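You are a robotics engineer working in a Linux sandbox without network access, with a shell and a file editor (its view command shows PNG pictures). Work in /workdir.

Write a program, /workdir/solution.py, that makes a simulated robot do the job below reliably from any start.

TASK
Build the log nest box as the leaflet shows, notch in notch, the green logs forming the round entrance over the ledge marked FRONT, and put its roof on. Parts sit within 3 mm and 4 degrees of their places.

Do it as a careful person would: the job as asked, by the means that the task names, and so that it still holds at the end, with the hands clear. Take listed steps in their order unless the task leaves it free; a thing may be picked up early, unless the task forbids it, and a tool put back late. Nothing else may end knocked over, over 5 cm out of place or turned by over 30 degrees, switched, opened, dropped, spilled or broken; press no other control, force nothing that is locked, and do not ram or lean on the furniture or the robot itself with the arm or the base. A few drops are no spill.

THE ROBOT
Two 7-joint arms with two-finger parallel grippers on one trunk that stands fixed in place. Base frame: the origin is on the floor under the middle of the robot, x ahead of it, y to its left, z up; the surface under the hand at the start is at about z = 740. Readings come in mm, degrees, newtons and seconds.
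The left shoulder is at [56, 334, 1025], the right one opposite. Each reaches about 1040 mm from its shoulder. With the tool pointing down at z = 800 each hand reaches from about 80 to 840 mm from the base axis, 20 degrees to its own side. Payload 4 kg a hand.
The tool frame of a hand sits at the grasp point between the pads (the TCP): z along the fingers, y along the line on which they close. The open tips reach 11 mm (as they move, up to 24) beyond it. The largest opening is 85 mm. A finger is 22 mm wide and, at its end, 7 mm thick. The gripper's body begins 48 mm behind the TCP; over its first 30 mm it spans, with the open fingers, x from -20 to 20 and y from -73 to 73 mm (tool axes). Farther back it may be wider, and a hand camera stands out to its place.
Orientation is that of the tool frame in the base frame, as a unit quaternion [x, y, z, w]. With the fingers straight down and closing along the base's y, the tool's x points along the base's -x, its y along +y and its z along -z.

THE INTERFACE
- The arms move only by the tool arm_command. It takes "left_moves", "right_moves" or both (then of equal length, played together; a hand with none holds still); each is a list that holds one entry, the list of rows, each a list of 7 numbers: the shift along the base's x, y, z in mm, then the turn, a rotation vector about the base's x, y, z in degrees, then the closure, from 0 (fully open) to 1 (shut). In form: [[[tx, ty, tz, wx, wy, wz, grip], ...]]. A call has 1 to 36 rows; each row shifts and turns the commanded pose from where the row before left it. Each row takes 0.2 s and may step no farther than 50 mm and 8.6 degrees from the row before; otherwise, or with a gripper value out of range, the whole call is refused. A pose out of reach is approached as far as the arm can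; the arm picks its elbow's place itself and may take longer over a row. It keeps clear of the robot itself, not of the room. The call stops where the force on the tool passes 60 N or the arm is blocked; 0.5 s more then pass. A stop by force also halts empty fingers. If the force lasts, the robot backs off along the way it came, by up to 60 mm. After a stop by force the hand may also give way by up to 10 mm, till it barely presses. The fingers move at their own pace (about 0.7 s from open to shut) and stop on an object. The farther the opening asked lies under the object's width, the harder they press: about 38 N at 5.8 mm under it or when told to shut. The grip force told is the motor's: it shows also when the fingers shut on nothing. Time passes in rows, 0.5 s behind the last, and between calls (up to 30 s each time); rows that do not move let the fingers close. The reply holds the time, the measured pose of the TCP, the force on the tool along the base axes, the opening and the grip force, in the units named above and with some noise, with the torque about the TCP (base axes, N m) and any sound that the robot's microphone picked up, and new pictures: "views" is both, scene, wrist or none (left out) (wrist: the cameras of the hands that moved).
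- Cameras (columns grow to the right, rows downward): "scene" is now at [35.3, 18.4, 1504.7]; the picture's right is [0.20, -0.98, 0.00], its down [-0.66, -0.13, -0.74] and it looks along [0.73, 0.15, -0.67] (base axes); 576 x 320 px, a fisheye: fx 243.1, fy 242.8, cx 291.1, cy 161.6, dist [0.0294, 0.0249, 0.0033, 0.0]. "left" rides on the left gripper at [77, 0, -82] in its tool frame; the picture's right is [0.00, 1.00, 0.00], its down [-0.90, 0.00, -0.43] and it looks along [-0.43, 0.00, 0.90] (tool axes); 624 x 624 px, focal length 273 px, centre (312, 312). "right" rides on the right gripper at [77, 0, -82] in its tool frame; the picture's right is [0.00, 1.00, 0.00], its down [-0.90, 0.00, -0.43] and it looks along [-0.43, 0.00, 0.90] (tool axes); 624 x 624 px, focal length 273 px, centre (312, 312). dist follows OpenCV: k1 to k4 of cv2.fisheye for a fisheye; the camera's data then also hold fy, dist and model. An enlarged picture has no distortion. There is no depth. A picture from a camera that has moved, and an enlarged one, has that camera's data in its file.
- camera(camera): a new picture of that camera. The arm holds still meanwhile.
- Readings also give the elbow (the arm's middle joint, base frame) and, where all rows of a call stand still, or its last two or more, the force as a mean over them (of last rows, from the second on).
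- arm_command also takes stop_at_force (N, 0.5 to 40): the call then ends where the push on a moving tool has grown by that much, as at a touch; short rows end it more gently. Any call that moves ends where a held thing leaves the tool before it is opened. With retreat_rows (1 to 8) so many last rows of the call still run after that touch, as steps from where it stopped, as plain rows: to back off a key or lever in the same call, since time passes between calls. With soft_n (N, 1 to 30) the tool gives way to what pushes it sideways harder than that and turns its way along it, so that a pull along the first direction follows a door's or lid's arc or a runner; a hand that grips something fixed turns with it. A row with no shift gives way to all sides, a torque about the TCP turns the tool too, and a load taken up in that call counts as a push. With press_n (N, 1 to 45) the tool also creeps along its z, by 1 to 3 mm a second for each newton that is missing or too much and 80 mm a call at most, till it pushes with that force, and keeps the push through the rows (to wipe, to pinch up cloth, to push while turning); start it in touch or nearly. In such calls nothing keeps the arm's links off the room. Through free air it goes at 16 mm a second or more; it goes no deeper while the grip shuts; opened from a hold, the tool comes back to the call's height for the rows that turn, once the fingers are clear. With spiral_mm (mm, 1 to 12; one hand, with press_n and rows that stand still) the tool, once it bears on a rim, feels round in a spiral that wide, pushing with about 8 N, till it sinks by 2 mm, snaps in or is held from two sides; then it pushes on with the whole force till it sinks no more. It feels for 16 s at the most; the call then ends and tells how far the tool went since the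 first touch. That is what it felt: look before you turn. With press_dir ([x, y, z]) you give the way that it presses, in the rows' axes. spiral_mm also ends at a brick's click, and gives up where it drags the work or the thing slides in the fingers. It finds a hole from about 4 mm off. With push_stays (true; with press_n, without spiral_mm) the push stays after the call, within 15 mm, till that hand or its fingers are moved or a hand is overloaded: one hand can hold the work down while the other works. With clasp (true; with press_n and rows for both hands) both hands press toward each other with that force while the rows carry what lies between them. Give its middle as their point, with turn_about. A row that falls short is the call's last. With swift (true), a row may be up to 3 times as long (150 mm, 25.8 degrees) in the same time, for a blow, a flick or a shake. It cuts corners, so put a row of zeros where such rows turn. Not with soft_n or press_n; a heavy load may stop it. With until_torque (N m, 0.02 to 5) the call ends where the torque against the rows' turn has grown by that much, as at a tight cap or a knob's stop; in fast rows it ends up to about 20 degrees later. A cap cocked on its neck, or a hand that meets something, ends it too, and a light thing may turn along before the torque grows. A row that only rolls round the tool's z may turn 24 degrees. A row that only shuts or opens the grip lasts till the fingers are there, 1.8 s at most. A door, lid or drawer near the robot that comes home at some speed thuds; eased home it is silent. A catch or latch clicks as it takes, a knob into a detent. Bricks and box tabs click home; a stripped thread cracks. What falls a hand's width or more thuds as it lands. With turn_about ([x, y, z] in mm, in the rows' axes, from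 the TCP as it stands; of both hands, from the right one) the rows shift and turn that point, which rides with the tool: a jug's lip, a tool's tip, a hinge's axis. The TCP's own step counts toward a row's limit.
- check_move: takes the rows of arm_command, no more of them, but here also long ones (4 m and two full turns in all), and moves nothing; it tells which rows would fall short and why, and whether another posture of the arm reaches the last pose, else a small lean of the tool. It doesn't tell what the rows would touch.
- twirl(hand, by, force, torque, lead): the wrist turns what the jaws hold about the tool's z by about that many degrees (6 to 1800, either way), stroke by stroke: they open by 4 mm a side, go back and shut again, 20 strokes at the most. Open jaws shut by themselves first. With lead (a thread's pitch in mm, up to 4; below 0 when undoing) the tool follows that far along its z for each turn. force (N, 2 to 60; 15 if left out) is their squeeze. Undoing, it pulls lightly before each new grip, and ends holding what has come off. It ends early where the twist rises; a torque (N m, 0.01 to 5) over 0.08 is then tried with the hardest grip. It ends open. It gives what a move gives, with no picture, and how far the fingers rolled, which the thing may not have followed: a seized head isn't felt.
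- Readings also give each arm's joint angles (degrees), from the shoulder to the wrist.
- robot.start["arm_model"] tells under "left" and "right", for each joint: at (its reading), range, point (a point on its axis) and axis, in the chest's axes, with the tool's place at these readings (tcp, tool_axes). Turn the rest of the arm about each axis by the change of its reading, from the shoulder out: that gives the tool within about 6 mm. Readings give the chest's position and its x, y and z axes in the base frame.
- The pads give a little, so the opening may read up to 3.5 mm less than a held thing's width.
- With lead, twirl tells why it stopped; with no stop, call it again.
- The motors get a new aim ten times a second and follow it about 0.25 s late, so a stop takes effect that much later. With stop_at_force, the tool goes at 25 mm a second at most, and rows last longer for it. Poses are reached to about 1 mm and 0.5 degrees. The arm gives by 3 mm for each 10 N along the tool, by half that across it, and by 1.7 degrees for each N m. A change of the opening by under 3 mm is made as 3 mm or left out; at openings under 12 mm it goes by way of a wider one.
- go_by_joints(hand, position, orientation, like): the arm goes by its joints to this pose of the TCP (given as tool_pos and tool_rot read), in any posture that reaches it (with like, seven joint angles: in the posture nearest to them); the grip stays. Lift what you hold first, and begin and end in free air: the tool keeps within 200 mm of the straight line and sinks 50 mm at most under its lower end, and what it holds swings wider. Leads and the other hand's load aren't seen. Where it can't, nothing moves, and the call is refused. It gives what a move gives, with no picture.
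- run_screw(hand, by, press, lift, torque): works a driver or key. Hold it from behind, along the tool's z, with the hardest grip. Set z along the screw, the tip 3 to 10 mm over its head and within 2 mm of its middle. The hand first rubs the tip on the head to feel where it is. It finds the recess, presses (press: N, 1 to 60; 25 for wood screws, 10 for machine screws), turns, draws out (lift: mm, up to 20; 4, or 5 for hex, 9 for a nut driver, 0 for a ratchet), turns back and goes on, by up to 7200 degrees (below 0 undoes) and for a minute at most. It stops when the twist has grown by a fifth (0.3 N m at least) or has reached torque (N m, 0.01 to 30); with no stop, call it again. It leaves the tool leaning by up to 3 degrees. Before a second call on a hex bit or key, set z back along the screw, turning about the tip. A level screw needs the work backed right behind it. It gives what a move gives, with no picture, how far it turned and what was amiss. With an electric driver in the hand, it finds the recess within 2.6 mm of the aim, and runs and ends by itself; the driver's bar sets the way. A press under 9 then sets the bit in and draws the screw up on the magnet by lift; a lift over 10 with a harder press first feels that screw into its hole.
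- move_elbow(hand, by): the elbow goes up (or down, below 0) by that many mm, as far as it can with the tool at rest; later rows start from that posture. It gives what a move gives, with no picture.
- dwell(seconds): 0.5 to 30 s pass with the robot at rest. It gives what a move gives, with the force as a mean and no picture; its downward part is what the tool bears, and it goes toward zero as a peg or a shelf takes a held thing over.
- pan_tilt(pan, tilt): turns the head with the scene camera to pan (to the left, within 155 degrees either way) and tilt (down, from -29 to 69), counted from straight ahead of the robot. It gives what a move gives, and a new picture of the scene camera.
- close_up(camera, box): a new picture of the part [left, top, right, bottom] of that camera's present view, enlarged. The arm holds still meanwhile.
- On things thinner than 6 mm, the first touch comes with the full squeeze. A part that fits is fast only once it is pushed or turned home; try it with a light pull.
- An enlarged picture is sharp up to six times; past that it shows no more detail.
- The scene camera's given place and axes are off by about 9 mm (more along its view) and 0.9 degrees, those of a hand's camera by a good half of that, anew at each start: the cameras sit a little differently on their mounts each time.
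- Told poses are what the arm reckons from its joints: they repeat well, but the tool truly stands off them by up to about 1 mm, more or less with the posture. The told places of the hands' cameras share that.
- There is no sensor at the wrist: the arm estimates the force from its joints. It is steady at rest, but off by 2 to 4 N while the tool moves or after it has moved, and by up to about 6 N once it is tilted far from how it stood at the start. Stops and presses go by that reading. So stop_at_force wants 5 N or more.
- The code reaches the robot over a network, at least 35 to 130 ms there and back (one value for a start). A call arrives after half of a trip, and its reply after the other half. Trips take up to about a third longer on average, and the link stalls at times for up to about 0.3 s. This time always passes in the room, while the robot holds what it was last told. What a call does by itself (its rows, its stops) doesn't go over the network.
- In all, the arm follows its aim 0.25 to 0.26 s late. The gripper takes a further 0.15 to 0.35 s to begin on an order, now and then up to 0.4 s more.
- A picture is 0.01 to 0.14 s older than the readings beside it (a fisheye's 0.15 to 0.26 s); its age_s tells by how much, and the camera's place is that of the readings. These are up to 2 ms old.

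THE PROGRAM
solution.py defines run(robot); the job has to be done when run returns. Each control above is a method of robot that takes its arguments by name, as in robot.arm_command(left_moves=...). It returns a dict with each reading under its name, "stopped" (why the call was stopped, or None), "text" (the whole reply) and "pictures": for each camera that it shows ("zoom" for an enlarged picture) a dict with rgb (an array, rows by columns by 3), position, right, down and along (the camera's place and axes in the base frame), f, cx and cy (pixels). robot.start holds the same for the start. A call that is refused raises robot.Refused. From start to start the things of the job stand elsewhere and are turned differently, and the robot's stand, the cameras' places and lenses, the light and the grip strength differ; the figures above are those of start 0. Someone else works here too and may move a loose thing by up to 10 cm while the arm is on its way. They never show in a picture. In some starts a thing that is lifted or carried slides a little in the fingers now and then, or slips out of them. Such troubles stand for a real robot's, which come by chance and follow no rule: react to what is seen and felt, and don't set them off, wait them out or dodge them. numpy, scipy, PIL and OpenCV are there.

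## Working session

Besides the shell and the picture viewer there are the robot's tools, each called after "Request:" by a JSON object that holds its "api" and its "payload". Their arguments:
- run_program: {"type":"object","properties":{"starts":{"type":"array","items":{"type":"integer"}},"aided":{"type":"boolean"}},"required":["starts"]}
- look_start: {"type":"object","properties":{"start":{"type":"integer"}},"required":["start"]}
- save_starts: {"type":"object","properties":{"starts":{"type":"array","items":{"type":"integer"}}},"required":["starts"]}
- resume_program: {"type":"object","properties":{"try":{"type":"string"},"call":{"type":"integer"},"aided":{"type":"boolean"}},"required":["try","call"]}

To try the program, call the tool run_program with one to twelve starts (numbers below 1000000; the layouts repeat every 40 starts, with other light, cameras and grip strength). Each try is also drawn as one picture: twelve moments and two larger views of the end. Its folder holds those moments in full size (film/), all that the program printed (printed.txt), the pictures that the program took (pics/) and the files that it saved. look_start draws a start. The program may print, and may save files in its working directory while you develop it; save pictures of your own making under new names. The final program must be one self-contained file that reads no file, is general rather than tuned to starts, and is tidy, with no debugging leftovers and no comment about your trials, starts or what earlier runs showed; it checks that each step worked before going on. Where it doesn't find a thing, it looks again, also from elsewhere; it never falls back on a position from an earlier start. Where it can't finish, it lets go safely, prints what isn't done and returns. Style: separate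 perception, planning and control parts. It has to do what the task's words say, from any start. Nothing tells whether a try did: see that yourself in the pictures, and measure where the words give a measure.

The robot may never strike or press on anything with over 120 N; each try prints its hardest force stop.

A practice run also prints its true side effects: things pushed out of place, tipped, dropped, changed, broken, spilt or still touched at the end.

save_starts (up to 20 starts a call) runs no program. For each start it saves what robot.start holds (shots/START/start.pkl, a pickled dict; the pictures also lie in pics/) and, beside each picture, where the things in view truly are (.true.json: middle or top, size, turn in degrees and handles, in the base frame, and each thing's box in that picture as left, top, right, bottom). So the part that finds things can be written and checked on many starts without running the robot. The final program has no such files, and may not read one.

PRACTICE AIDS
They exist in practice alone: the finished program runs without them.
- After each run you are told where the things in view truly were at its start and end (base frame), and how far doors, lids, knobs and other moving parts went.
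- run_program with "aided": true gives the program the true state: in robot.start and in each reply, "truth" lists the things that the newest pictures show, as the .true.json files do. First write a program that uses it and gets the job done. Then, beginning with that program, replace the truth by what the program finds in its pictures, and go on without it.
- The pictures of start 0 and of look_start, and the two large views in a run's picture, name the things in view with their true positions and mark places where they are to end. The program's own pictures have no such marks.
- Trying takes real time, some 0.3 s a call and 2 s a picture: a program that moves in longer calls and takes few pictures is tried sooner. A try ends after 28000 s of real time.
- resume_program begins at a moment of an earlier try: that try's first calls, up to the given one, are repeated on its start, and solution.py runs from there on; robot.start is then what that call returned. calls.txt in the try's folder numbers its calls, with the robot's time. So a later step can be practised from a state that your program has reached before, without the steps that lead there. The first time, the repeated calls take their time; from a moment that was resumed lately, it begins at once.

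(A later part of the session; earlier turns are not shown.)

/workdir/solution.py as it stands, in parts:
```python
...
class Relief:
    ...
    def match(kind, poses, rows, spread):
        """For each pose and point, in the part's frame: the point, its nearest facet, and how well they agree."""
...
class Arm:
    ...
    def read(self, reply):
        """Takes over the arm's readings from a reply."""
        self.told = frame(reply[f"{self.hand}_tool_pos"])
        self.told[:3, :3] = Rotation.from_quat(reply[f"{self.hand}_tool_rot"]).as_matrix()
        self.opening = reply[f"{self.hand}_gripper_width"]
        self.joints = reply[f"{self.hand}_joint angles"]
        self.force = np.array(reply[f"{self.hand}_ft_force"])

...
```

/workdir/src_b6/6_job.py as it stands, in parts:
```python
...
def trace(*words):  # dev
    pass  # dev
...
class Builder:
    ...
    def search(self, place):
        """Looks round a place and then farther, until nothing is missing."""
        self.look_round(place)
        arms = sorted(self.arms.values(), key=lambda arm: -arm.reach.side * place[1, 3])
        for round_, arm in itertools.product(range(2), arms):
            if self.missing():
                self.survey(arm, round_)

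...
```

View /workdir/runs/029_start179/film.png

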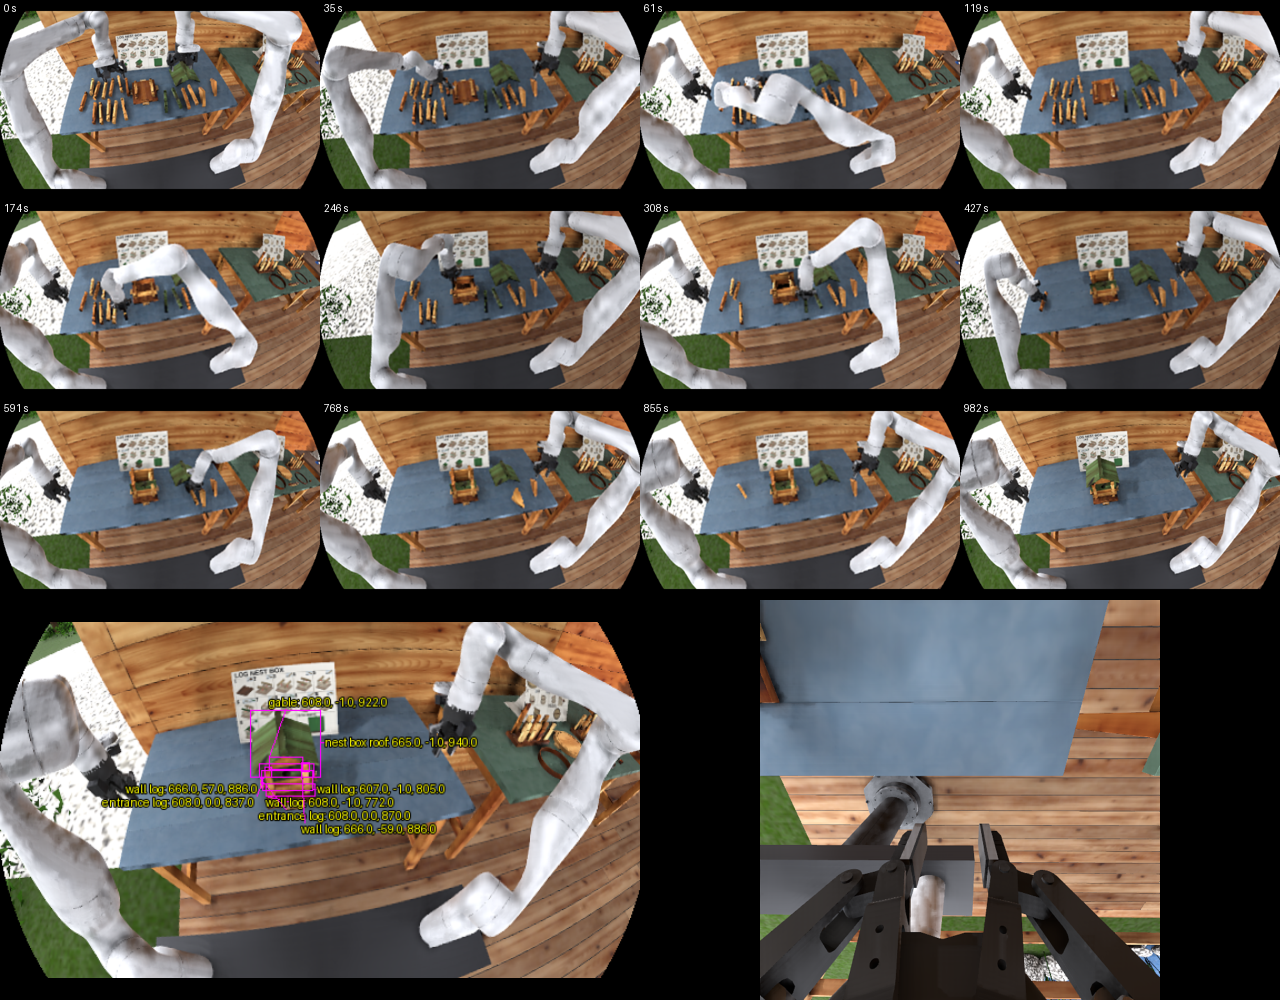

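```bash
cd /workdir && sed -n 808,828p /tmp/final_view.py; echo ......; sed -n 1100,1560p /tmp/final_view.py
```

```text
    The plain ones are found first, so that they don't blur the rest; former parts count as likely to be still there.
    """
    found = []
    for bar in (0.7, least):
        left, present = still_needed(needed, found), known + found
        guesses = [Part(kind, pose) for kind in lying_ways(left) for pose in table.candidates(kind, present)]
        rated = rate_guesses(table, former, present, top, habit=0.2) + rate_guesses(table, guesses, present, top)
        found += choose(rated, bar, left)
    return found


def find_clues(table, needed, known, top):
    """Places, well apart, at which something like a needed part is seen."""
    clues = []
    for kind in lying_ways(needed):
        for pose in table.candidates(kind, known):
            if all(distance(pose, clue) > 100 for clue in clues) and table.plausible(Part(kind, pose), known, top):
                clues.append(pose)
    return clues

......
    def angles(self, tool):
        """The tool's yaw, counted on as the wrist's range allows, and its pitch and roll."""
        yaw, pitch, roll = Rotation.from_matrix(tool[:3, :3]).as_euler("ZYX", degrees=True)
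        return np.array([self.azimuth(tool) + wrap(yaw - self.azimuth(tool)), -pitch, roll % 360])


class Skyline:
    """How high the table and some parts rise, mm by mm, with the parts grown by a margin."""

    def __init__(self, parts, margin):
        pieces = [apply(part.pose, piece) for part in parts for piece in part.kind.bulk.pieces]
        corners = np.concatenate(pieces)[:, :2]
        self.origin = np.floor(corners.min(axis=0) - margin - 3)
        self.heights = np.full(np.int32(corners.max(axis=0) + margin + 4 - self.origin), TABLE_Z + margin)
        for piece in pieces:
            low = np.int32(piece[:, :2].min(axis=0) - margin - self.origin)
            high = np.int32(piece[:, :2].max(axis=0) + margin + 2 - self.origin)
            window = slice(low[0], high[0]), slice(low[1], high[1])
            cells = np.moveaxis(np.mgrid[window], 0, -1) + self.origin
            outline, faces = ConvexHull(piece[:, :2]).equations, ConvexHull(piece).equations
            faces = faces[faces[:, 2] > 0.02]
            top = ((margin - faces[:, 3] - cells @ faces[:, :2].T) / faces[:, 2]).min(axis=-1)
            inside = (cells @ outline[:, :2].T + outline[:, 2]).max(axis=-1) <= margin
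            self.heights[window] = np.maximum(self.heights[window], top.clip(max=piece[:, 2].max() + margin) * inside)

    def headroom(self, poses, points):
        """How far the points could sink from each pose; below 0, how far they have to rise."""
        if poses.ndim > 2:
            return np.array([self.headroom(pose, points) for pose in poses])
        return self.clearances(poses, points).min()

    def clearances(self, pose, points):
        """How high above the skyline a pose puts each point."""
        points = apply(pose, points)
        cells = np.rint(points[:, :2] - self.origin).astype(int).clip(0, np.array(self.heights.shape) - 1)
        return points[:, 2] - self.heights[cells[:, 0], cells[:, 1]]


def covered(part, others):
    """Whether a part reaches under another, so that it can't be lifted."""
    near = [other for other in others if distance(other.pose, part.pose) < 220]
    return bool(near) and Skyline(near, -3.0).headroom(part.pose, part.kind.skin) < -20


def hovering(tool, points, skyline):
    """The pose straight above the given one at which the points just clear the skyline."""
    return raised(tool, max(-skyline.headroom(tool, points), 0))


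def route(reach, start, goal, points, skyline, back_limit, floor=TABLE_Z):
    """Poses from start to goal along which the points clear the skyline and the floor."""
    def line(a, b):
        ends = [np.concatenate([tool[:3, 3], reach.angles(tool)]) for tool in (a, b)]
        span = np.abs(ends[1] - ends[0])
        count = int(max(np.linalg.norm(span[:2]) / 12, span[3:].max() / 4)) + 2
        return [frame(point[:3], *point[3:]) for point in np.linspace(*ends, count)]

    def in_front(tool):
        return frame((min(back_limit - apply(tool, points)[:, 0].max(), 0), 0, 0)) @ tool

    crossing = line(start, goal)
    if len(crossing) > 4:
        crossing = [in_front(tool) for tool in line(in_front(start), in_front(goal))]
    poses = np.array(line(start, crossing[0]) + crossing + line(crossing[-1], goal))
    for _ in range(2):
        lowest = apply(poses, points)[..., 2].min(axis=1)
        heights = poses[:, 2, 3] + np.maximum(-skyline.headroom(poses, points), floor - lowest).clip(0)
        heights = np.minimum(np.maximum.accumulate(heights), np.maximum.accumulate(heights[::-1])[::-1])
        gone = np.cumsum(np.linalg.norm(np.diff(poses[:, :2, 3], axis=0, prepend=poses[:1, :2, 3]), axis=1))
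        poses[:, 2, 3] = (heights - 0.8 * np.abs(gone - gone[:, None])).max(axis=1)
        poses = np.array([reach.eased(tool) for tool in poses])
    return [*poses, goal]


def viewing_poses(reach, point, height, back_limit, count=5):
    """Tool poses at a height that see a point from ways as unlike each other as the arm can take."""
    poses = []
    for yaw, pitch in itertools.product(range(-160, 161, 20), (0, 15, 30, 45)):
        pose = tool_for_camera(point, yaw, pitch)
        sight = pose[:3, :3] @ (-0.23, 0, 0.97)
        pose = frame(sight * (height - pose[2, 3]) / sight[2]) @ pose
        if reach.strain(pose) < 2.5 and max(apply(pose, HAND_FITTINGS[0])[:, 0]) < back_limit:
            poses.append(pose)
    chosen = sorted(poses, key=lambda pose: abs(heading(pose)))[:1]
    while len(chosen) < min(count, len(poses)):
        chosen.append(max(poses, key=lambda pose: min(np.linalg.norm(step_between(pose, other)[3:])
                                                      for other in chosen)))
    return sorted(chosen, key=heading)


def stereo_poses(reach, pose):
    """A pose and two beside it, for telling depth."""
    inward = np.sign(reach.shoulder - reach.wrist(pose))
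    return [pose, frame((0, 28 * inward[1], 0)) @ pose, frame((-28, 0, 0)) @ pose]


def survey_poses(reach, round_=0):
    """Tool poses that look over an arm's side of the table; each round looks from other places."""
    shift, yaw = ((0, 0), (-45, -25), (55, 25))[round_ % 3]
    places = ((580, 460), (750, 400), (750, 190), (580, 260), (580, 50))
    return [tool_for_camera((x - abs(shift), reach.side * (y + shift), TABLE_Z + 360), reach.side * yaw, 15)
            for x, y in places]


@functools.cache
def holds(kind):
    """The tool's poses on a part, in the part's frame, and how awkward each is."""
    plain = [(offset, kind.tip_z, pitch, (offset / 30) ** 2) for offset in kind.offsets for pitch in PITCHES]
    awkward = [(*place, pitch, AWKWARD_COST) for place in kind.awkward for pitch in PITCHES[:6:2]]
    to_tcp = frame((0, 0, 10 - finger_reach(kind.width)))
    poses, costs = [], []
    for yaw, (offset, tip_z, pitch, cost) in itertools.product((0,) if kind.two_way else (0, 180), plain + awkward):
        z = tip_z + 10 * np.cos(np.radians(pitch)) + 11 * np.sin(np.radians(pitch))
        poses.append(frame(yaw=yaw) @ tool_at((offset, 0, z), 0, pitch) @ to_tcp)
        costs.append(((pitch - 15) / 28) ** 2 + cost)
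    return np.array(poses), np.array(costs)


def cheapest(costs):
    """The indices of the least cost."""
    return np.unravel_index(costs.argmin(), costs.shape)


def resembling(tools, tool):
    """Which of the tool poses are much the same as the given one."""
    return (np.linalg.norm(tools[..., :3, 3] - tool[:3, 3], axis=-1) < 8) & (tools[..., :3, 2] @ tool[:3, 2] > 0.98)


class Access:
    """What it costs each hand, with each hold, to take a part from a pose or to leave it there."""

    def __init__(self, reaches, kind, pose, skylines, leans=(0,)):
        self.tools = stances(kind, pose, leans)[:, None] @ holds(kind)[0]
        above = raised(self.tools, kind.drop_in + BERTH + sag(kind) - 10)
        strain = np.array([np.maximum(reach.strain(self.tools), reach.strain(above)) for reach in reaches])
        self.openings = np.zeros(self.tools.shape[:2])
        for opening in kind.openings:
            untried = np.isfinite(strain).any(axis=0) & (self.openings == 0)
            clear = [skyline.headroom(self.tools[untried], hand_skin(opening)) >= 0 for skyline in skylines]
            self.openings[untried] = opening * np.all(clear, axis=0)
        tightness = np.where(self.openings > 0, ((kind.openings[0] - self.openings) / 5) ** 2, np.inf)
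        self.by_stance = strain + tightness + (np.resize(leans, (len(self.tools), 1)) / 2.2) ** 2
        self.costs = self.full_costs = self.by_stance.min(axis=1) + holds(kind)[1] / 2

    def rule_out(self, tools):
        """Bars the holds that would bring the tool to these poses, and no others."""
        barred = np.any([resembling(self.tools, tool).any(axis=0) for tool in tools], axis=0)
        self.costs = np.where(barred, np.inf, self.full_costs)

    def grip(self, hand, hold):
        """The tool's pose and the opening that suit a hand and a hold best."""
        stance = self.by_stance[hand, :, hold].argmin()
        return self.tools[stance, hold], self.openings[stance, hold]


class Handover:
    """What it costs each hand, with each hold, to pass a part to the other, which takes it a quarter turn round.

    The part lies along x at the meeting place, and each hand slants to its own side.
    """

    def __init__(self, reaches, kind, turns, places):
        def strain(reach, tools):
            slanted = (reach.side * tools[:, 1, 2] < -0.3) & (tools[:, 2, 2] < -0.3) & (tools[:, 0, 0] > 0)
            return np.where(slanted, reach.strain(tools), np.inf)

        def stations(tools):
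            return apply(tools, [(0, 0, 14), (0, 0, -70)])[..., 0]

        gives = holds(kind)[0]
        self.costs, self.ways = np.full((2, len(gives)), np.inf), {}
        meetings = [frame(place, yaw, 0, roll) for place in places for yaw in (0, 180) for roll in (-45, 45)]
        for (turned, relative), giver, meeting in itertools.product(turns, (0, 1), meetings):
            detour = (meeting[2, 3] - TABLE_Z) / 25 + abs(meeting[1, 3]) / 150
            for stance in stances(turned, relative):
                takes, awkwardness = stance @ holds(turned)[0], holds(turned)[1]
                apart = stations(gives)[:, None] - stations(takes)
                clear = (apart * np.sign(apart[..., :1]) >= (38, 60)).all(axis=-1)
                giving = strain(reaches[giver], meeting @ gives) + holds(kind)[1] / 2
                taking = strain(reaches[1 - giver], meeting @ takes) + awkwardness / 2
                costs = np.where(clear, giving[:, None] + taking, np.inf) + detour
                for hold in np.flatnonzero(costs.min(axis=1) < self.costs[giver]):
                    self.costs[giver, hold] = costs[hold].min()
                    self.ways[giver, hold] = meeting, Part(turned, meeting @ stance), costs[hold].argmin()


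@dataclass
class Transfer:
    """One pick and place: of a part, by a hand, to a slot, to the other hand or else to a spot on the table."""
    part: Part
    hand: str
    hold: np.ndarray                    # the tool's pose in the part's frame
    opening: float
    goal: np.ndarray                    # the part's pose at the end
    slot: Slot | None = None
    onward: "Transfer | None" = None    # the other hand's share


@dataclass
class Push:
    """A shove with the shut fingertips that gets a part out of a tight place."""
    part: Part
    hand: str
    start: np.ndarray                   # the tool's poses
    end: np.ndarray
    goal: np.ndarray                    # the part's likely pose at the end


def contacts(part):
    """Points on a part's ends and sides, each with the level direction of a push there."""
    ends, sides, _ = zip(part.kind.shape.low, part.kind.shape.high)
    places = [((x, 0, 0), (-np.sign(x), 0, 0)) for x in ends]
    places += [((x, y, 0), (0, -np.sign(y), 0)) for x in (-74, -35, 0, 35, 74) for y in sides]
    for point, inward in places:
        way = part.pose[:3, :3] @ inward * (1, 1, 0)
        if np.linalg.norm(way) > 0.5:
            yield apply(part.pose, point), way / np.linalg.norm(way)


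def pushed(pose, point, way, length):
    """Where a bar slides when a point of it is pushed some length along a way."""
    lever, gyration = np.cross(point - pose[:3, 3], way)[2], 48.0
    share = length / (gyration ** 2 + lever ** 2)
    return shifted(pose, (*way * share * gyration ** 2, 0, 0, np.degrees(share * lever)))


def pushing_tools(tip, way):
    """Tool poses, leaning every way, that have the shut fingertips at about a point."""
    leans = [(0, 0)] + list(itertools.product(range(0, 360, 30), (20, 35, 50)))
    ahead = np.degrees(np.arctan2(way[1], way[0]))
    return np.array([frame(tip + (0, 0, rise), ahead + side, lean) @ tool_at((0, 0, finger_reach(0)), spin - side)
                     for (side, lean), spin, rise in itertools.product(leans, range(0, 360, 45), (-4, 3))])


class Planner:
    """Chooses which part goes where next, and how."""

    def __init__(self, reaches, base, top):
        self.hands, self.reaches = list(reaches), list(reaches.values())
        self.base, self.top, self.slots = base, top, leaflet()
        self.back = base.pose[0, 3] + BEHIND + 45       # parts are kept this side of the leaflet
        self.finished = [base] + [Part(slot.kind, base.pose @ slot.pose) for slot in self.slots]
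        self.after_step = {slot.step: Skyline(self.finished[:index + 2], 5.0)
                           for index, slot in enumerate(self.slots[:-1])}
        self.after_step[self.slots[-1].step] = self.after_step[self.slots[-2].step]
        self.placing = {}
        for count, slot in enumerate(self.slots, 2):
            skyline = Skyline(self.finished[:count], 1.0)
            self.placing[slot] = Access(self.reaches, slot.kind, base.pose @ slot.pose, [skyline], LEANS)
            self.placing[slot].full_costs[:, holds(slot.kind)[1] >= AWKWARD_COST] = np.inf
        self.loose, self.built, self.picking = [], [], {}
        self.fruitless = []     # tool poses at which a grip, a push or a setting in came to nothing

    def next_step(self, loose, built):
        """The next transfer or push: strays are laid on the table, fallen parts stood up, and then slots filled."""
        self.loose, self.built = loose, built
        present = Skyline(built + loose, 1.0)
        self.picking = {part: Access(self.reaches, part.kind, part.pose, [present]) for part in loose}
        for access in [*self.picking.values(), *self.placing.values()]:
            access.rule_out(self.fruitless)
        for part, access in self.picking.items():
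            if covered(part, built + self.others(part)):
                access.costs += np.inf
        for part in sorted(filter(Part.astray, loose), key=lambda part: -part.pose[2, 3]):
            if step := self.relay(part, 0) or self.freeing(part):
                return step
        slots = self.slots[len(built) - 1:]
        needed, there = Counter(slot.kind for slot in slots), Counter(part.kind for part in loose)
        for part in loose:
            if there[part.kind] > needed[part.kind] and not part.astray():
                turns = [turn for turn in part.kind.turns if (needed - there)[turn[0]]] or part.kind.turns
                if step := self.turning(part, turns) or self.freeing(part):
                    return step
        return self.building(slots)

    def transfer(self, part, hand, hold, tool, **ending):
        """The transfer that takes a loose part and brings the tool to a pose."""
        taking, opening = self.picking[part].grip(hand, hold)
        on_part = inverse(part.pose) @ taking
        return Transfer(part, self.hands[hand], on_part, opening, tool @ inverse(on_part), **ending)

    def placement(self, part, placing, slot=None):
        """The cheapest transfer of a loose part to the place of an access, if there is one."""
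        costs = self.picking[part].costs + placing.costs
        if np.isinf(costs).all():
            return None
        return self.transfer(part, *cheapest(costs), placing.grip(*cheapest(costs))[0], slot=slot)

    def building(self, slots):
        """A transfer toward filling the first slot, unless a part has to be got out of the growing box's way."""
        @functools.cache
        def later(part, step):
            if step > 2 and distance(part.pose, self.base.pose) > 340:
                return later(part, 2)
            return Access(self.reaches, part.kind, part.pose, [self.after_step[step]])

        costs = np.full((len(self.loose), len(slots)), 1e4)
        for (i, part), (j, slot) in itertools.product(enumerate(self.loose), enumerate(slots)):
            if part.kind is slot.kind and not part.astray():
                picks, places = (later(part, slot.step) if j else self.picking[part]).costs, self.placing[slot].costs
                relayed = RELAY_COST + places.min() + min(picks.min(), RELAY_COST if j else 1e3)
                crowding = np.exp(-distance(part.pose, self.base.pose) / 300)
                costs[i, j] = min((picks + places).min(), relayed, 1e3) + 0.1 * j * crowding - 2e3 * (j == 0)
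        pairs = {slots[j]: self.loose[i] for i, j in zip(*linear_sum_assignment(costs)) if costs[i, j] < 1e4}
        for slot, part in pairs.items():
            if slot is not slots[0] and later(part, slots[0].step).costs.min() >= AWKWARD_COST:
                if rescue := self.relay(part, self.placing[slot].costs):
                    return rescue
        if slots[0] not in pairs:
            return None
        part, placing = pairs[slots[0]], self.placing[slots[0]]
        picks = self.picking[part].costs
        if (picks + placing.costs).min() >= RELAY_COST + picks.min() + placing.costs.min():
            if relay := self.relay(part, placing.costs):
                return relay
        return self.placement(part, placing, slots[0]) or self.freeing(part)

    def turning(self, part, turns):
        """A transfer toward giving a part a quarter turn about its length, from hand to hand."""
        handover = Handover(self.reaches, part.kind, turns, self.meeting_places(part))
        costs = self.picking[part].costs + handover.costs
        if np.isinf(costs).all():
            return self.relay(part, handover.costs)
        giver, hold = cheapest(costs)
        meeting, turned, taking = handover.ways[giver, hold]
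        arriving = np.full((2, len(holds(turned.kind)[0])), np.inf)
        arriving[1 - giver, taking] = 0
        spot = self.best_spot(turned, arriving, 0, part)
        if spot is None:
            return None
        on_part = holds(turned.kind)[0][taking]
        onward = Transfer(turned, self.hands[1 - giver], on_part, min(turned.kind.width + 26, 85),
                          spot.grip(1 - giver, taking)[0] @ inverse(on_part))
        return self.transfer(part, giver, hold, meeting @ holds(part.kind)[0][hold], onward=onward)

    def meeting_places(self, part):
        """Points at which two slanted hands could meet, each as low as the other parts allow."""
        tools = [frame(roll=-45 * reach.side) @ tool_at((x, 0, 20), 0, pitch)
                 for reach in self.reaches for x, pitch in ((-40, 38), (0, 15), (50, 0))]
        room = np.concatenate([apply(tool, hand_skin(50)) for tool in tools] + [ROOM_ROUND_PART])
        places = np.array([frame((self.base.pose[0, 3] + x, y, TABLE_Z))
                           for x in (-120, -70, -20, 30) for y in range(-360, 361, 45)])
        heights = -Skyline(self.built + self.others(part), 1.5 * BERTH).headroom(places, room)
        return places[:, :3, 3] + np.outer(heights, (0, 0, 1))

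    def freeing(self, part):
        """A step toward getting the fingers at a part: a neighbour is taken away, or else the part is pushed."""
        def gap(other):
            return other.kind.bulk.distance(apply(inverse(other.pose) @ part.pose, part.kind.skin)).min()

        if np.isinf(self.picking[part].costs).all():
            for other in sorted(self.others(part), key=gap):
                if gap(other) < other.kind.elbow_room and (relay := self.relay(other, 0)):
                    return relay
        return self.pushing(part)

    def pushing(self, part):
        """The push that leaves a part easiest to take, without driving it into the box or out of bounds."""
        def hindrance(pose):
            crowding = np.exp(-nearby.query(apply(pose, skin)[:, :2])[0] / 25).mean()
            grip = Access(self.reaches, part.kind, pose, [roomy]).costs.min()
            return crowding + 2 * max(jam(filled, pose), 0) + min(grip / 40, 0.6)

        def jam(skyline, pose):
            return (skyline.clearances(pose, skin) < -2).mean() - (skyline.clearances(part.pose, skin) < -2).mean()

        def trespass(pose):
            return max(self.beyond_bounds(part.kind, pose) + 20, 0)

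        around, skin = self.built + self.others(part), part.kind.skin
        nearby = KDTree(np.concatenate([apply(other.pose, other.kind.skin)[:, :2] for other in around]))
        fixed, own = Skyline(self.built, -2.0), Skyline([part], 2.0)
        filled, kept_off, roomy = (Skyline(around, margin) for margin in (-2.0, 2.0, 4.0))
        height = part.pose[2, 3] - part.at_rest()[2, 3]
        options = []
        for point, way in contacts(part):
            tools = pushing_tools(point - 18 * way, way)
            usable = [own.headroom(tools, hand_skin(0)) >= 0, tools[:, 0, 3] < self.back]
            usable += [~resembling(tools, tool) for tool in self.fruitless]
            tools, strain = tools[np.all(usable, axis=0)], 0.0
            for travel in range(0, 121, 10):
                moved, pose = frame(way * travel) @ tools, pushed(part.pose, point, way, max(travel - 10, 0))
                fallen = frame(way * height * travel / 120) @ pose
                strain = np.maximum(strain, [reach.strain(moved) for reach in self.reaches])
                clear = np.isfinite(strain).any(axis=0)
                clear[clear] = kept_off.headroom(moved[clear], hand_skin(0)) >= 0
                tools, moved, strain = tools[clear], moved[clear], strain[:, clear]
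                if (not clear.any() or jam(fixed, pose) > 0.01 or abs(step_between(part.pose, pose)[5]) > 40
                        or trespass(fallen) > trespass(part.pose) + 10):
                    break
                if travel > 20:
                    effort = strain / 60 + np.arccos(-tools[:, 2, 2]) / 20 + (tools[:, 2, 3] - point[2]) / 1000
                    hand, index = cheapest(effort)
                    cost = hindrance(pose) + trespass(fallen) / 100 + travel * (1 + height / 20) / 1500 + effort.min()
                    options.append((cost, Push(part, self.hands[hand], tools[index], moved[index], pose)))
        return min(options, key=lambda pair: pair[0], default=(0, None))[1]

    def beyond_bounds(self, kind, poses):
        """How far a part at each pose would stand over the table's edge or too far behind the box."""
        corners = apply(poses, kind.bulk.pieces[0])
        return np.maximum(self.top.distance(corners), corners[..., 0] - self.back).max(axis=-1)

    def others(self, part):
        return [other for other in self.loose if other is not part]

    def relay(self, part, onward):
        """A transfer to a free spot from which the part can go on at the onward costs, if there is one."""
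        spot = self.best_spot(part, self.picking[part].costs, onward, part)
        return spot and self.placement(part, spot)

    def best_spot(self, part, arriving, onward, leaving):
        """The access to the free spot that is cheapest to come to and to go on from, once a loose part has left."""
        def cost(access):
            return (arriving + access.costs).min() + (access.costs + onward).min()

        def rough_cost(spot):
            return cost(Access(self.reaches, part.kind, spot, [])) + distance(spot, part.pose) / 300

        if np.isinf(arriving).all():
            return None
        others = self.others(leaving)
        skylines = [Skyline(self.finished[:-1] + others, 3.0)]
        spots = sorted(self.free_spots(part.kind, others), key=rough_cost)[:40]
        best = min((Access(self.reaches, part.kind, spot, skylines) for spot in spots), key=cost, default=None)
        return best if best and np.isfinite(cost(best)) else None

    def free_spots(self, kind, others):
        """Poses on the table at which a part would have room all round, even beside the finished box."""
        skyline = Skyline(self.finished + others, kind.elbow_room)
        grid = itertools.product(np.arange(-240, BEHIND, 30), np.arange(-570, 571, 30),
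                                 range(-90, 90 if kind.two_way else 270, 30))
        spots = np.array([resting(kind, *apply(self.base.pose, (x, y, 0))[:2], yaw) for x, y, yaw in grid])
        spots = spots[self.beyond_bounds(kind, spots) < -40]
        return list(spots[skyline.headroom(spots, kind.skin) > -kind.elbow_room - 0.5])


# ======================================================================================
# Control
# ======================================================================================

class Stopped(Exception):
    """A move ended before its goal."""


class Dropped(Stopped):
    """The held part left the fingers."""


class Arm:
    """One arm: it keeps the commanded pose and turns goals into smooth rows."""

    PLAIN_POSTURE = [0, 15, 0, 95, 0, 72, 0]    # joint angles from which all of the table is within their ranges

    def __init__(self, robot, hand):
        self.robot, self.hand = robot, hand
        self.reach = Reach(robot.start, hand)
        self.mount, self.tint = NOMINAL_MOUNT, np.zeros(2)
        self.correction = np.eye(4)     # from this arm's reckoning to the one that both arms share
        self.read(robot.start)
        self.commanded = self.pose
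        self.closure = 1 - min(self.opening, 85.0) / 85
```

```bash
cd /workdir && sed -n 1560,2120p /tmp/final_view.py | head -c 29000
```

```text
        self.closure = 1 - min(self.opening, 85.0) / 85

    def read(self, reply):
        """Takes over the arm's readings from a reply."""
        self.told = frame(reply[f"{self.hand}_tool_pos"])
        self.told[:3, :3] = Rotation.from_quat(reply[f"{self.hand}_tool_rot"]).as_matrix()
        self.opening = reply[f"{self.hand}_gripper_width"]
        self.joints = reply[f"{self.hand}_joint angles"]
        self.force = np.array(reply[f"{self.hand}_ft_force"])

    @property
    def pose(self):
        return self.correction @ self.told

    def view_of(self, reply):
        view = View(reply["pictures"][self.hand], self.told, self.opening)
        return view.balance(self.tint).calibrate(self.mount).reframe(self.correction)

    def rows_to(self, goals, speed):
        """Rows that ease along straight lines through the goals, at speed mm a row."""
        poses = np.array([self.commanded, *goals])
        points = np.array([[*pose[:3, 3], *self.reach.angles(pose)] for pose in poses])
        rolled = self.reach.azimuth(self.commanded) + self.reach.roll_sign * self.joints[6]
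        points[0, 3] = rolled + wrap(points[0, 3] - rolled)
        steps, wrist_steps = np.diff(points, axis=0), np.diff(self.reach.wrist(poses), axis=0)
        lengths = np.max([np.linalg.norm(steps[:, :3], axis=1) / speed, np.linalg.norm(wrist_steps, axis=1) / 42,
                          np.abs(steps[:, 3:]).sum(axis=1) / 7.5], axis=0)
        times = np.cumsum([0, *(lengths + 1e-6)])
        ticks = np.linspace(0, times[-1], int(times[-1]) + 2)
        ticks = np.convolve(np.pad(ticks, 2, mode="edge"), (0.25, 0.5, 0.25), "valid")
        path = [frame(p[:3], *p[3:]) for p in np.transpose([np.interp(ticks, times, c) for c in points.T])]
        return [[*map(float, step_between(a, b)), self.closure] for a, b in zip(path, path[1:])]

    def order(self, control, **arguments):
        """Runs one of the robot's controls to its end."""
        try:
            reply = control(**arguments)
        except self.robot.Refused as refusal:
            self.commanded = self.pose
            raise Stopped(str(refusal)) from refusal
        self.read(reply)
        if reply["stopped"]:
            self.commanded = self.pose
            raise (Dropped if "left the tool" in reply["stopped"] else Stopped)(reply["stopped"])
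        return reply

    def send(self, rows, look=False, **options):
        """Plays rows; with look, it gives the view from their end."""
        options.update({f"{self.hand}_moves": [rows], "views": "wrist" if look else "none"})
        reply = self.order(self.robot.arm_command, **options)
        return self.view_of(reply) if look else None

    def flipped(self):
        """Whether the shoulder or the wrist has turned over, so that joints would run into their stops."""
        return min(self.joints[1], self.joints[5]) < 0 or np.abs(self.joints[:5:2]).max() > 150

    def unflip(self, goal):
        """Goes to a pose in free air in the plain posture, if it can."""
        with contextlib.suppress(Stopped):
            self.order(self.robot.go_by_joints, hand=self.hand, like=self.PLAIN_POSTURE, position=goal[:3, 3].tolist(),
                       orientation=Rotation.from_matrix(goal[:3, :3]).as_quat().tolist())
        self.commanded = self.pose

    def move(self, *goals, opening=None, speed=36.0, look=False, **options):
        """Goes through the goals at speed mm a row; with look, it gives the view from the last."""
        if opening is not None:
            self.closure = 1 - opening / 85
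        rows = self.rows_to(goals, speed)
        for first in range(0, len(rows), 36):
            view = self.send(rows[first:first + 36], look and first + 36 >= len(rows), **options)
        self.commanded = goals[-1]
        if "stop_at_force" not in options:
            drift = step_between(self.commanded, self.pose)
            self.commanded = shifted(self.commanded, drift * (0.6 if np.abs(drift).max() < 3 else 1))
        return view

    def feel_to(self, *goals, force=10.0):
        """Goes slowly through the goals, or to a touch; tells whether it touched."""
        try:
            self.move(*goals, speed=4.5, stop_at_force=force)
        except Dropped:
            raise
        except Stopped:
            return True
        return False

    def bear_down(self):
        """Presses down with a light push; gives the view from there."""
        view = self.send([[0.0] * 6 + [self.closure]] * 8, True, press_n=14.0, press_dir=[0, 0, -1])
        self.commanded = self.pose
        return view

    def rise(self, by, **options):
        return self.move(self.reach.eased(raised(self.commanded, by)), speed=14, **options)

    def back_off(self, by):
        """Draws the hand back along its fingers."""
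        self.move(self.reach.eased(self.commanded @ frame((0, 0, -by))), speed=20)

    def grip(self, opening, look=False):
        self.closure = 1 - opening / 85
        return self.send([[0.0] * 6 + [self.closure]], look)


class Grasp:
    """A part in a hand; it follows how the part slides in the fingers."""

    SEATED = 2.0    # a part that bears no higher than this above its place is in its notches

    def __init__(self, arm, kind, hold, view, refuge):
        self.arm, self.kind = arm, kind
        self.hold = hold            # the tool's pose in the part's frame
        self.refuge = refuge        # where the part can be set down if something goes wrong
        self.first_hold, self.first_view = self.hold, view
        self.firm = True

    def load(self):
        """Points of the space that the part may take up, in the tool frame."""
        down = self.arm.commanded[:3, :3].T @ (0, 0, -sag(self.kind))
        skin = apply(inverse(self.hold), self.kind.skin)
        return np.concatenate([skin, skin + down])

    def holding(self):
        return self.arm.closure == 1 and self.arm.opening > 8

    def check(self, view):
        """Finds how the part now sits in the fingers."""
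        if not self.holding():
            raise Dropped("the fingers are empty")
        moved = slide(self.first_view, view, self.kind, self.first_view.tool @ inverse(self.first_hold))
        self.firm = moved is not None and moved[2, 3] > -11
        if moved is not None:
            self.hold = inverse(moved) @ self.first_hold

    def height_over(self, goal):
        """How far the part's higher end is above where a pose would have it."""
        ends = box((-NOTCH, NOTCH), (0,), (0,))
        return (apply(self.arm.pose @ inverse(self.hold), ends) - apply(goal, ends))[:, 2].max()

    def let_down(self, goal):
        """Lowers the part onto a pose by feel; gives how high above the pose it comes to bear."""
        arm, tool = self.arm, goal @ self.hold
        touched = arm.feel_to(raised(tool, arm.commanded[2, 3] - tool[2, 3]), raised(tool, -1.5))
        if touched or self.height_over(goal) > self.SEATED:
            self.check(arm.bear_down())
        return self.height_over(goal)

    def seat(self, goal):
        """Lets the part into its notches, trying a little to each side if it bears on a rim."""
        shifts = ((0, 0), (0, 1.5), (0, -1.5), (2.5, 0), (-2.5, 0), (4.5, 0), (-4.5, 0))
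        for (along, across), limit in [(shift, self.SEATED) for shift in shifts] + [((0, 0), self.SEATED + 1)]:
            height = self.let_down(goal @ frame((along, across, 0)))
            if height < limit:
                return True
            self.arm.rise(28)
            if height > self.kind.drop_in + 6 or not self.firm:
                break
        return False
# ======================================================================================
# The job
# ======================================================================================

OVER_ALL = TABLE_Z + 105    # an empty hand travels above the tallest loose part
ATTEMPTS = 24               # steps that may be spent on filling one slot
LIFT = 46.0                 # a part is lifted clear of the loose logs before it is carried


class GiveUp(Exception):
    """The job can't be finished."""


class Builder:
    """Builds the box; it keeps what is known of the loose parts and of the box so far."""

    def __init__(self, robot):
        self.arms = {hand: Arm(robot, hand) for hand in ("left", "right")}
        self.slots = leaflet()
        self.loose, self.built = [], []
        self.out = []           # the arms that are out over the table
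        self.grasp = None
        self.planner = None

    def empty_slots(self):
        return self.slots[len(self.built[1:]):]

    def missing(self):
        """The kinds that the empty slots need and that aren't known to lie anywhere."""
        return still_needed([slot.kind for slot in self.empty_slots()], self.loose)

    def back_limit(self):
        return self.built[0].pose[0, 3] + BEHIND

    # ---- getting about

    def park(self, arm):
        """Takes an arm out of the way, and out of a flipped posture."""
        rest = tool_at((450, arm.reach.side * 420, TABLE_Z + 290))
        arm.move(*self.way(arm, rest) if self.built else [rest])
        if arm.flipped():
            arm.unflip(rest)
        self.out = [other for other in self.out if other is not arm]

    def take_turn(self, arm):
        """Makes an arm the only one that is out over the table."""
        for other in self.out:
            if other is not arm or (arm.flipped() and not self.grasp):
                self.park(other)
        self.out = [arm]

    def way(self, arm, goal, grasp=None, floor=OVER_ALL):
        """Poses that lead to the goal clear of everything known."""
        points = hand_skin(45)
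        if grasp:
            points = np.concatenate([hand_skin(grasp.kind.width), grasp.load()])
            floor = TABLE_Z + LIFT - sag(grasp.kind)
        skyline = Skyline(self.built + self.loose, BERTH)
        return route(arm.reach, arm.commanded, goal, points, skyline, self.back_limit(), floor)

    def travel(self, arm, goal, grasp=None, floor=OVER_ALL, **options):
        """Goes to the goal, with the other arm out of the way; gives the view from there."""
        self.take_turn(arm)
        return arm.move(*self.way(arm, goal, grasp, floor), look=True, **options)

    def check_over(self, arm, tool):
        """Makes sure that the hand has got over a pose; if it hasn't, the pose isn't planned again."""
        if distance(arm.pose, tool) > 12:
            self.planner.fruitless.append(tool)
            raise Stopped("the arm falls short")

    # ---- finding things

    def get_bearings(self):
        """Finds the base, calibrates the hand cameras on it and finds the parts."""
        for arm in self.arms.values():
            self.park(arm)
        views, base = [], None
        for arm in self.arms.values():
            reckoned, seen = self.calibrate_on_base(arm)
            base = reckoned if base is None else base
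            arm.correction = base @ inverse(reckoned)
            arm.commanded = arm.correction @ arm.commanded
            views += [view.calibrate(arm.mount).reframe(arm.correction) for view in seen]
        self.built = [Part(BASE, base)]
        table = TableMap(views)
        self.planner = Planner({hand: arm.reach for hand, arm in self.arms.items()}, self.built[0], table.top())
        self.loose = find_parts(table, self.missing(), self.built, self.planner.top, 0.42)

    def calibrate_on_base(self, arm):
        """Finds the base with an arm and calibrates its camera on it; gives the base's pose and the views taken."""
        self.take_turn(arm)
        wide, close = [], []
        for round_ in range(3):
            views = [arm.move(pose, opening=85, look=True) for pose in survey_poses(arm.reach, round_)]
            if not wide:
                arm.tint = np.median([view.table_tint() for view in views], axis=0)
                views = [view.balance(arm.tint) for view in views]
            wide += views
            if (base := find_base(wide)) is None:
                continue
            self.built = [Part(BASE, base)]
            poses = viewing_poses(arm.reach, base[:3, 3], TABLE_Z + 150 + 25 * round_, base[0, 3] + BEHIND / 2)
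            close += [self.travel(arm, pose) for pose in poses]
            if result := calibrate(close + facing(wide, base, 2), base):
                arm.mount, base = result
                return frame((*base[:2, 3], TABLE_Z), heading(base)), wide + close
            arm.rise(100)
        raise GiveUp("the base was not found")

    def neighbours(self, part):
        others = [other for other in self.built + self.loose if other is not part]
        return [other for other in others if distance(other.pose, part.pose) < 260]

    def confirm(self, part, view):
        """Refines a loose part's pose; tells whether the view shows it there."""
        others = self.neighbours(part)
        if part.astray():
            pose = locate([view], part.kind, part.pose, others, IN_PLACE, (4, 3), against_table=False)
        else:
            pose = locate([view], part.kind, part.pose, others, ON_TABLE)
        rating = support([view], part.kind, pose, others) or 0.0
        if rating > 0.42:
            part.pose = pose
        return rating > 0.42

    def in_box(self, views, count, least=0.4):
        """Whether the views bear out that the slot after count built parts is filled."""
        goal, below = self.planner.finished[count], self.built[:count]
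        pose = locate(views, goal.kind, goal.pose, below, IN_PLACE, (4, 3), against_table=False)
        rating = support(views, goal.kind, pose, below + self.built[count + 1:]) or 0.0
        return rating > least and (np.abs(deviation(goal.pose, pose)[2:5]) < (2.3, 4.5, 1.8)).all()

    def note_filled(self):
        self.built.append(self.planner.finished[len(self.built)])

    def take_stock(self, table, doubted, least):
        """Finds the doubted loose parts anew on the table, and the missing ones."""
        self.loose = [part for part in self.loose if part not in doubted]
        former = [part for part in doubted if not part.astray()]
        found = find_parts(table, self.missing(), self.built + self.loose, self.planner.top, least, former)
        self.loose += found

    def take_strays(self, relief, table):
        """Finds the missing parts in a relief; those that have landed in their slots count as built."""
        found = find_strays(relief, table, self.missing(), self.built + self.loose)
        self.loose += found
        for goal in self.planner.finished[len(self.built):]:
            seated = [part for part in found if part.kind is goal.kind and part.lies_at(goal.pose)]
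            if not seated:
                break
            self.loose.remove(seated[0])
            self.note_filled()

    def look_round(self, place):
        """Looks at a place from several sides, for what has changed there."""
        near = [part for part in self.built + self.loose if distance(part.pose, place) < 260]
        height = max([TABLE_Z + 170] + [part.pose[2, 3] + 80 for part in near])
        point = (*place[:2, 3], TABLE_Z + 30)
        poses = {arm: viewing_poses(arm.reach, point, height, self.back_limit()) for arm in self.arms.values()}
        arm = max(poses, key=lambda arm: 200 * len(poses[arm]) + arm.reach.side * place[1, 3])
        groups = [[self.travel(arm, goal, opening=0) for goal in stereo_poses(arm.reach, pose)] for pose in poses[arm]]
        if not groups:
            return
        table = TableMap([group[0] for group in groups])
        if distance(place, self.built[0].pose) < 170:
            for count in range(len(self.built))[1:][-2:]:
                if count < len(self.built) and not self.in_box(table.views, count):
                    self.built = self.built[:count]
        self.take_stock(table, [part for part in self.loose if distance(part.pose, place) < 130], 0.65)
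        if self.missing():
            self.take_strays(Relief(groups, place, self.planner.top), table)

    def survey(self, arm, round_):
        """Looks over an arm's side of the table for parts that have moved, and closer at what may be a missing one."""
        def near(view, part):
            return distance(view.camera, part.pose) < 200

        table = TableMap([self.travel(arm, pose) for pose in survey_poses(arm.reach, round_)])
        shown = [part for part in self.loose if sum(near(view, part) for view in facing(table.views, part.pose)) > 1]
        self.take_stock(table, [part for part in shown if not part.astray()], 0.6)
        for clue in find_clues(table, self.missing(), self.built + self.loose, self.planner.top)[:3]:
            if self.missing():
                self.look_round(clue)

    def search(self, place):
        """Looks round a place and then farther, until nothing is missing."""
        self.look_round(place)
        arms = sorted(self.arms.values(), key=lambda arm: -arm.reach.side * place[1, 3])
        for round_, arm in itertools.product(range(2), arms):
            if self.missing():
                self.survey(arm, round_)

    # ---- handling parts

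    def approach(self, transfer):
        """Brings the open hand over a part; tells whether the part is where it was thought to be."""
        arm, part = self.arms[transfer.hand], transfer.part
        planned, skin = part.pose, hand_skin(transfer.opening)
        low = hovering(planned @ transfer.hold, skin, Skyline(self.built + self.loose, BERTH))
        high = arm.reach.eased(raised(low, max(OVER_ALL - apply(low, skin)[:, 2].min(), 0)))
        for goal, floor in ((high, OVER_ALL), (low, TABLE_Z)):
            if not self.confirm(part, self.travel(arm, goal, floor=floor, opening=transfer.opening)):
                self.loose.remove(part)
                self.search(planned)
                return False
            if np.abs(deviation(planned, part.pose)).max() > 5:
                return False
        self.check_over(arm, planned @ transfer.hold)
        return True

    def pick(self, transfer):
        """Takes the part that the hand is over and lifts it; tells whether it has it."""
        arm, part = self.arms[transfer.hand], transfer.part
        meant, tool = copy.copy(part), part.pose @ transfer.hold
        above = raised(tool, arm.commanded[2, 3] - tool[2, 3])
        if not arm.feel_to(above, tool):
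            view = arm.grip(0, look=True)
            if part.astray():
                gripped = abs(arm.opening - part.kind.width) < 16 and arm.opening > 8
            else:
                gripped = (abs(arm.opening - part.kind.width) < 2.5 and self.confirm(part, view)
                           and abs(deviation(meant.pose, part.pose)[0]) < 3)
            if gripped:
                seen = np.mean([(inverse(sight.pose) @ arm.pose)[:3, 3] for sight in (meant, part)], axis=0)
                along, _, up = seen - transfer.hold[:3, 3]
                self.grasp = Grasp(arm, part.kind, frame((along, 0, up)) @ transfer.hold, view,
                                   refuge=transfer.goal if part.astray() else part.pose)
                self.loose.remove(part)
                uphill = part.pose[:3, 0] * part.pose[2, 0]
                arm.move(arm.reach.eased(frame(15 * uphill + (0, 0, LIFT)) @ arm.commanded), speed=14)
                return True
            arm.grip(min(max(transfer.opening, arm.opening + 8), 85))
        self.planner.fruitless.append(tool)
        arm.move(above, speed=15)
        self.loose.remove(part)
        self.search(part.pose)
        return False

    def carry(self, goal):
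        """Brings the held part over a pose, and sees how it sits in the fingers."""
        grasp, tool = self.grasp, goal @ self.grasp.hold
        hover = hovering(tool, grasp.load(), Skyline(self.built + self.loose, BERTH))
        grasp.check(self.travel(grasp.arm, hover, grasp))
        self.check_over(grasp.arm, tool)

    def let_go(self):
        """Opens the fingers and lifts them off the part; gives the view from there."""
        arm, kind, self.grasp = self.grasp.arm, self.grasp.kind, None
        arm.grip(min(max(kind.openings[0], arm.opening + 12), 85))
        return arm.rise(50, look=True)

    def set_down(self, goal, look_again=False):
        """Leaves the held part on the table."""
        grasp = self.grasp
        self.carry(goal)
        height = grasp.let_down(goal)
        self.let_go()
        if look_again or not grasp.firm or height > 2.5:
            self.search(goal)
        else:
            self.loose.append(Part(grasp.kind, goal))

    def set_in(self, goal):
        """Sets the held part in its slot and looks at it; if it hangs badly or doesn't go in, it is put back."""
        self.carry(goal)
        if self.grasp.firm and self.grasp.seat(goal):
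            view = self.let_go()
            self.note_filled()
            if not self.in_box([view], len(self.built) - 1, least=0.55):
                self.search(goal)
        else:
            if self.grasp.firm:
                self.planner.fruitless.append(goal @ self.grasp.first_hold)
            self.set_down(self.grasp.refuge)
            self.look_round(goal)

    def hand_over(self, transfer):
        """Passes the held part to the other hand, which sets it down with another face up."""
        grasp, onward = self.grasp, transfer.onward
        giver, taker = grasp.arm, self.arms[onward.hand]
        grasp.check(self.travel(giver, transfer.goal @ grasp.hold, grasp))
        if grasp.firm:
            tool = giver.pose @ inverse(grasp.hold) @ inverse(transfer.goal) @ onward.part.pose @ onward.hold
            ready = tool @ frame((0, 0, -70))
            self.out.append(taker)
            taker.move(*self.way(taker, ready @ frame((0, 0, -60)), floor=TABLE_Z), ready, opening=onward.opening)
            if not taker.feel_to(tool):
                view = taker.grip(0, look=True)
                if abs(taker.opening - onward.part.kind.width) < 2.5:
                    self.grasp = Grasp(taker, onward.part.kind, onward.hold, view, refuge=onward.goal)
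            leaver = taker if self.grasp is grasp else giver
            leaver.grip(min(leaver.opening + 24, 85))
            leaver.back_off(130)
            self.park(leaver)
        self.set_down(self.grasp.refuge)

    def push(self, push):
        """Shoves a part out of a tight place and finds where it has gone."""
        arm = self.arms[push.hand]
        above = hovering(push.start, hand_skin(0), Skyline(self.built + self.loose, BERTH))
        self.travel(arm, above, floor=TABLE_Z, opening=0)
        self.check_over(arm, push.start)
        blocked = arm.feel_to(push.start, force=8) or arm.feel_to(push.end, force=8)
        self.planner.fruitless.append(push.start)
        back = step_between(arm.commanded, push.start)[:3] * (1, 1, 0)
        arm.move(frame(back * min(8 / (np.linalg.norm(back) + 0.1), 1)) @ arm.commanded, speed=8)
        arm.rise(50)
        self.loose.remove(push.part)
        self.search(push.part.pose if blocked else push.goal)

    def carry_out(self, step):
        """Does a planned push or transfer."""
        if isinstance(step, Push):
            self.push(step)
        elif self.approach(step) and self.pick(step):
            if step.slot:
                self.set_in(step.goal)
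            elif step.onward:
                self.hand_over(step)
            else:
                self.set_down(step.goal, look_again=step.part.astray())

    # ---- the job as a whole

    def get_clear(self):
        """Draws the hands back from where they were stopped, and sets down what they still hold."""
        for arm in self.out:
            if not (self.grasp and self.grasp.arm is arm) and arm.opening > 8:
                arm.grip(min(arm.opening + 10, 85))
            arm.rise(40) if len(self.out) == 1 else arm.back_off(70)
        if self.grasp and self.grasp.holding():
            self.set_down(self.grasp.refuge)
        self.grasp = None

    def recover(self):
        """After a drop or a bump: gets clear and finds what has changed."""
        place = (self.grasp.arm if self.grasp else self.out[0]).pose
        self.get_clear()
        self.search(place)

    def next_step(self):
        """The next thing to do; if there is none, the whole table is looked over once more."""
        if not (step := self.planner.next_step(self.loose, self.built)):
            self.planner.fruitless.clear()
            self.look_round(self.built[0].pose)
            for arm in self.arms.values():
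                self.survey(arm, 2)
            if self.empty_slots() and not (step := self.planner.next_step(self.loose, self.built)):
                raise GiveUp("no part that fits is within reach")
        return step

    def fill_next_slot(self):
        """Plans and does steps until the first empty slot is filled, recovering from what goes wrong."""
        slot, upset = self.empty_slots()[0], False
        for _ in range(ATTEMPTS):
            try:
                if upset:
                    self.recover()
                elif step := self.next_step():
                    self.carry_out(step)
                upset = False
            except Stopped as stop:
                upset = True
            if not upset and slot not in self.empty_slots():
                return
        raise GiveUp("a part could not be set in")

    def build(self):
        self.get_bearings()
        if self.missing():
            self.search(self.built[0].pose)
        while self.empty_slots():
            self.fill_next_slot()

    def withdraw(self):
        """Ends with the hands empty and clear of the work."""
        if self.grasp:
            self.get_clear()
        for arm in self.out:
            self.park(arm)


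def completed(stage):
    """Runs a stage of the job and tells whether it came to its end."""
    try:
        stage()
    except Exception as reason:     # whatever it is, the hands still have to let go and get clear
        print(f"Stopped early ({type(reason).__name__}): {reason}")
        return False
    return True


def run(robot):
    """Builds the box and takes the hands away; prints what isn't done."""
    builder = Builder(robot)
    completed(builder.build)
    if not any(completed(builder.withdraw) for _ in range(3)):
        print("Not done: getting the hands clear")
    if builder.empty_slots():
        print("Not done:", "; ".join(slot.name for slot in builder.empty_slots()))
```

```bash
cd /workdir && grep -n "as stop" -A3 src/6_job.py; head -5 src/6_job.py; tail -5 src/5_*.py | cat -A | tail -5; cat strip.py; python3 -m pyflakes --version 2>&1 | head -1
```

```text
388:            except Stopped as stop:
389-                trace("STOPPED", stop)  # dev
390-                upset = True
391-            if not upset and slot not in self.empty_slots():
# ======================================================================================
# The job
# ======================================================================================

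OVER_ALL = TABLE_Z + 105    # an empty hand travels above the tallest loose part
                return True$
            self.arm.rise(28)$
            if height > self.kind.drop_in + 6 or not self.firm:$
                break$
        return False$
import re
t=open('lib.py').read()
t=''.join(l for l in t.splitlines(True) if not l.rstrip().endswith('# dev'))
t=re.sub(r'\n{4,}','\n\n\n',t).rstrip()+'\n'
open('solution.py','w').write(t)
print('lines',t.count('\n'),'long',[i+1 for i,l in enumerate(t.splitlines()) if len(l)>120])
python3.13: No module named pyflakes
```

```bash
cd /workdir && python3 - <<'E'
import re
p='src/6_job.py'; t=open(p).read()
t=t.replace('''            except Stopped as stop:
                trace("STOPPED", stop)  # dev
''','''            except Stopped:
                trace("STOPPED", __import__("sys").exception())  # dev
''')
open(p,'w').write('\n\n'+t)
E
sh build.sh final; python3 - <<'E'
import ast,re,collections
src=open('/workdir/solution.py').read(); tree=ast.parse(src)
words=collections.Counter(re.findall(r'[A-Za-z_]\w*',src))
names=set()
for n in ast.walk(tree):
    if isinstance(n,(ast.FunctionDef,ast.ClassDef)): names.add(n.name)
    if isinstance(n,ast.Name) and isinstance(n.ctx,ast.Store): names.add(n.id)
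    if isinstance(n,ast.Attribute) and isinstance(n.ctx,ast.Store): names.add(n.attr)
    if isinstance(n,ast.arg): names.add(n.arg)
    if isinstance(n,(ast.Import,ast.ImportFrom)): names|={(a.asname or a.name).split('.')[0] for a in n.names}
print('used once',[n for n in names if words[n]<2])
# unused locals
for f in ast.walk(tree):
    if isinstance(f,ast.FunctionDef):
        st={n.id for n in ast.walk(f) if isinstance(n,ast.Name) and isinstance(n.ctx,ast.Store)}|{a.arg for a in f.args.args}
        ld={n.id for n in ast.walk(f) if isinstance(n,ast.Name) and isinstance(n.ctx,ast.Load)}
        u=st-ld-{'_','self'}
        if u: print(f.name,u)
# attributes stored never loaded
st={n.attr for n in ast.walk(tree) if isinstance(n,ast.Attribute) and isinstance(n.ctx,ast.Store)}
ld={n.attr for n in ast.walk(tree) if isinstance(n,ast.Attribute) and isinstance(n.ctx,ast.Load)}
print('attrs never read',st-ld)
print([l for l in src.splitlines() if re.search(r'trace|open\(|pickle|dev\b|truth|TODO|print\(',l)])
L=src.splitlines()
for i,l in enumerate(L):
    if re.match(r'(def |class |@|# ====)',l) and not re.match(r'(@|# )',L[i-1]) and (L[i-1] or L[i-2]): print('spacing',i+1,l)
E
```

```text
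lines 2120 long []
used once []
candidates {'score'}
attrs never read {'force'}
['        def in_the_open(view):', '        print(f"Stopped early ({type(reason).__name__}): {reason}")', '        print("Not done: getting the hands clear")', '        print("Not done:", "; ".join(slot.name for slot in builder.empty_slots()))']
spacing 32 def frame(position=(0, 0, 0), yaw=0.0, pitch=0.0, roll=0.0):
spacing 1540 class Stopped(Exception):
```

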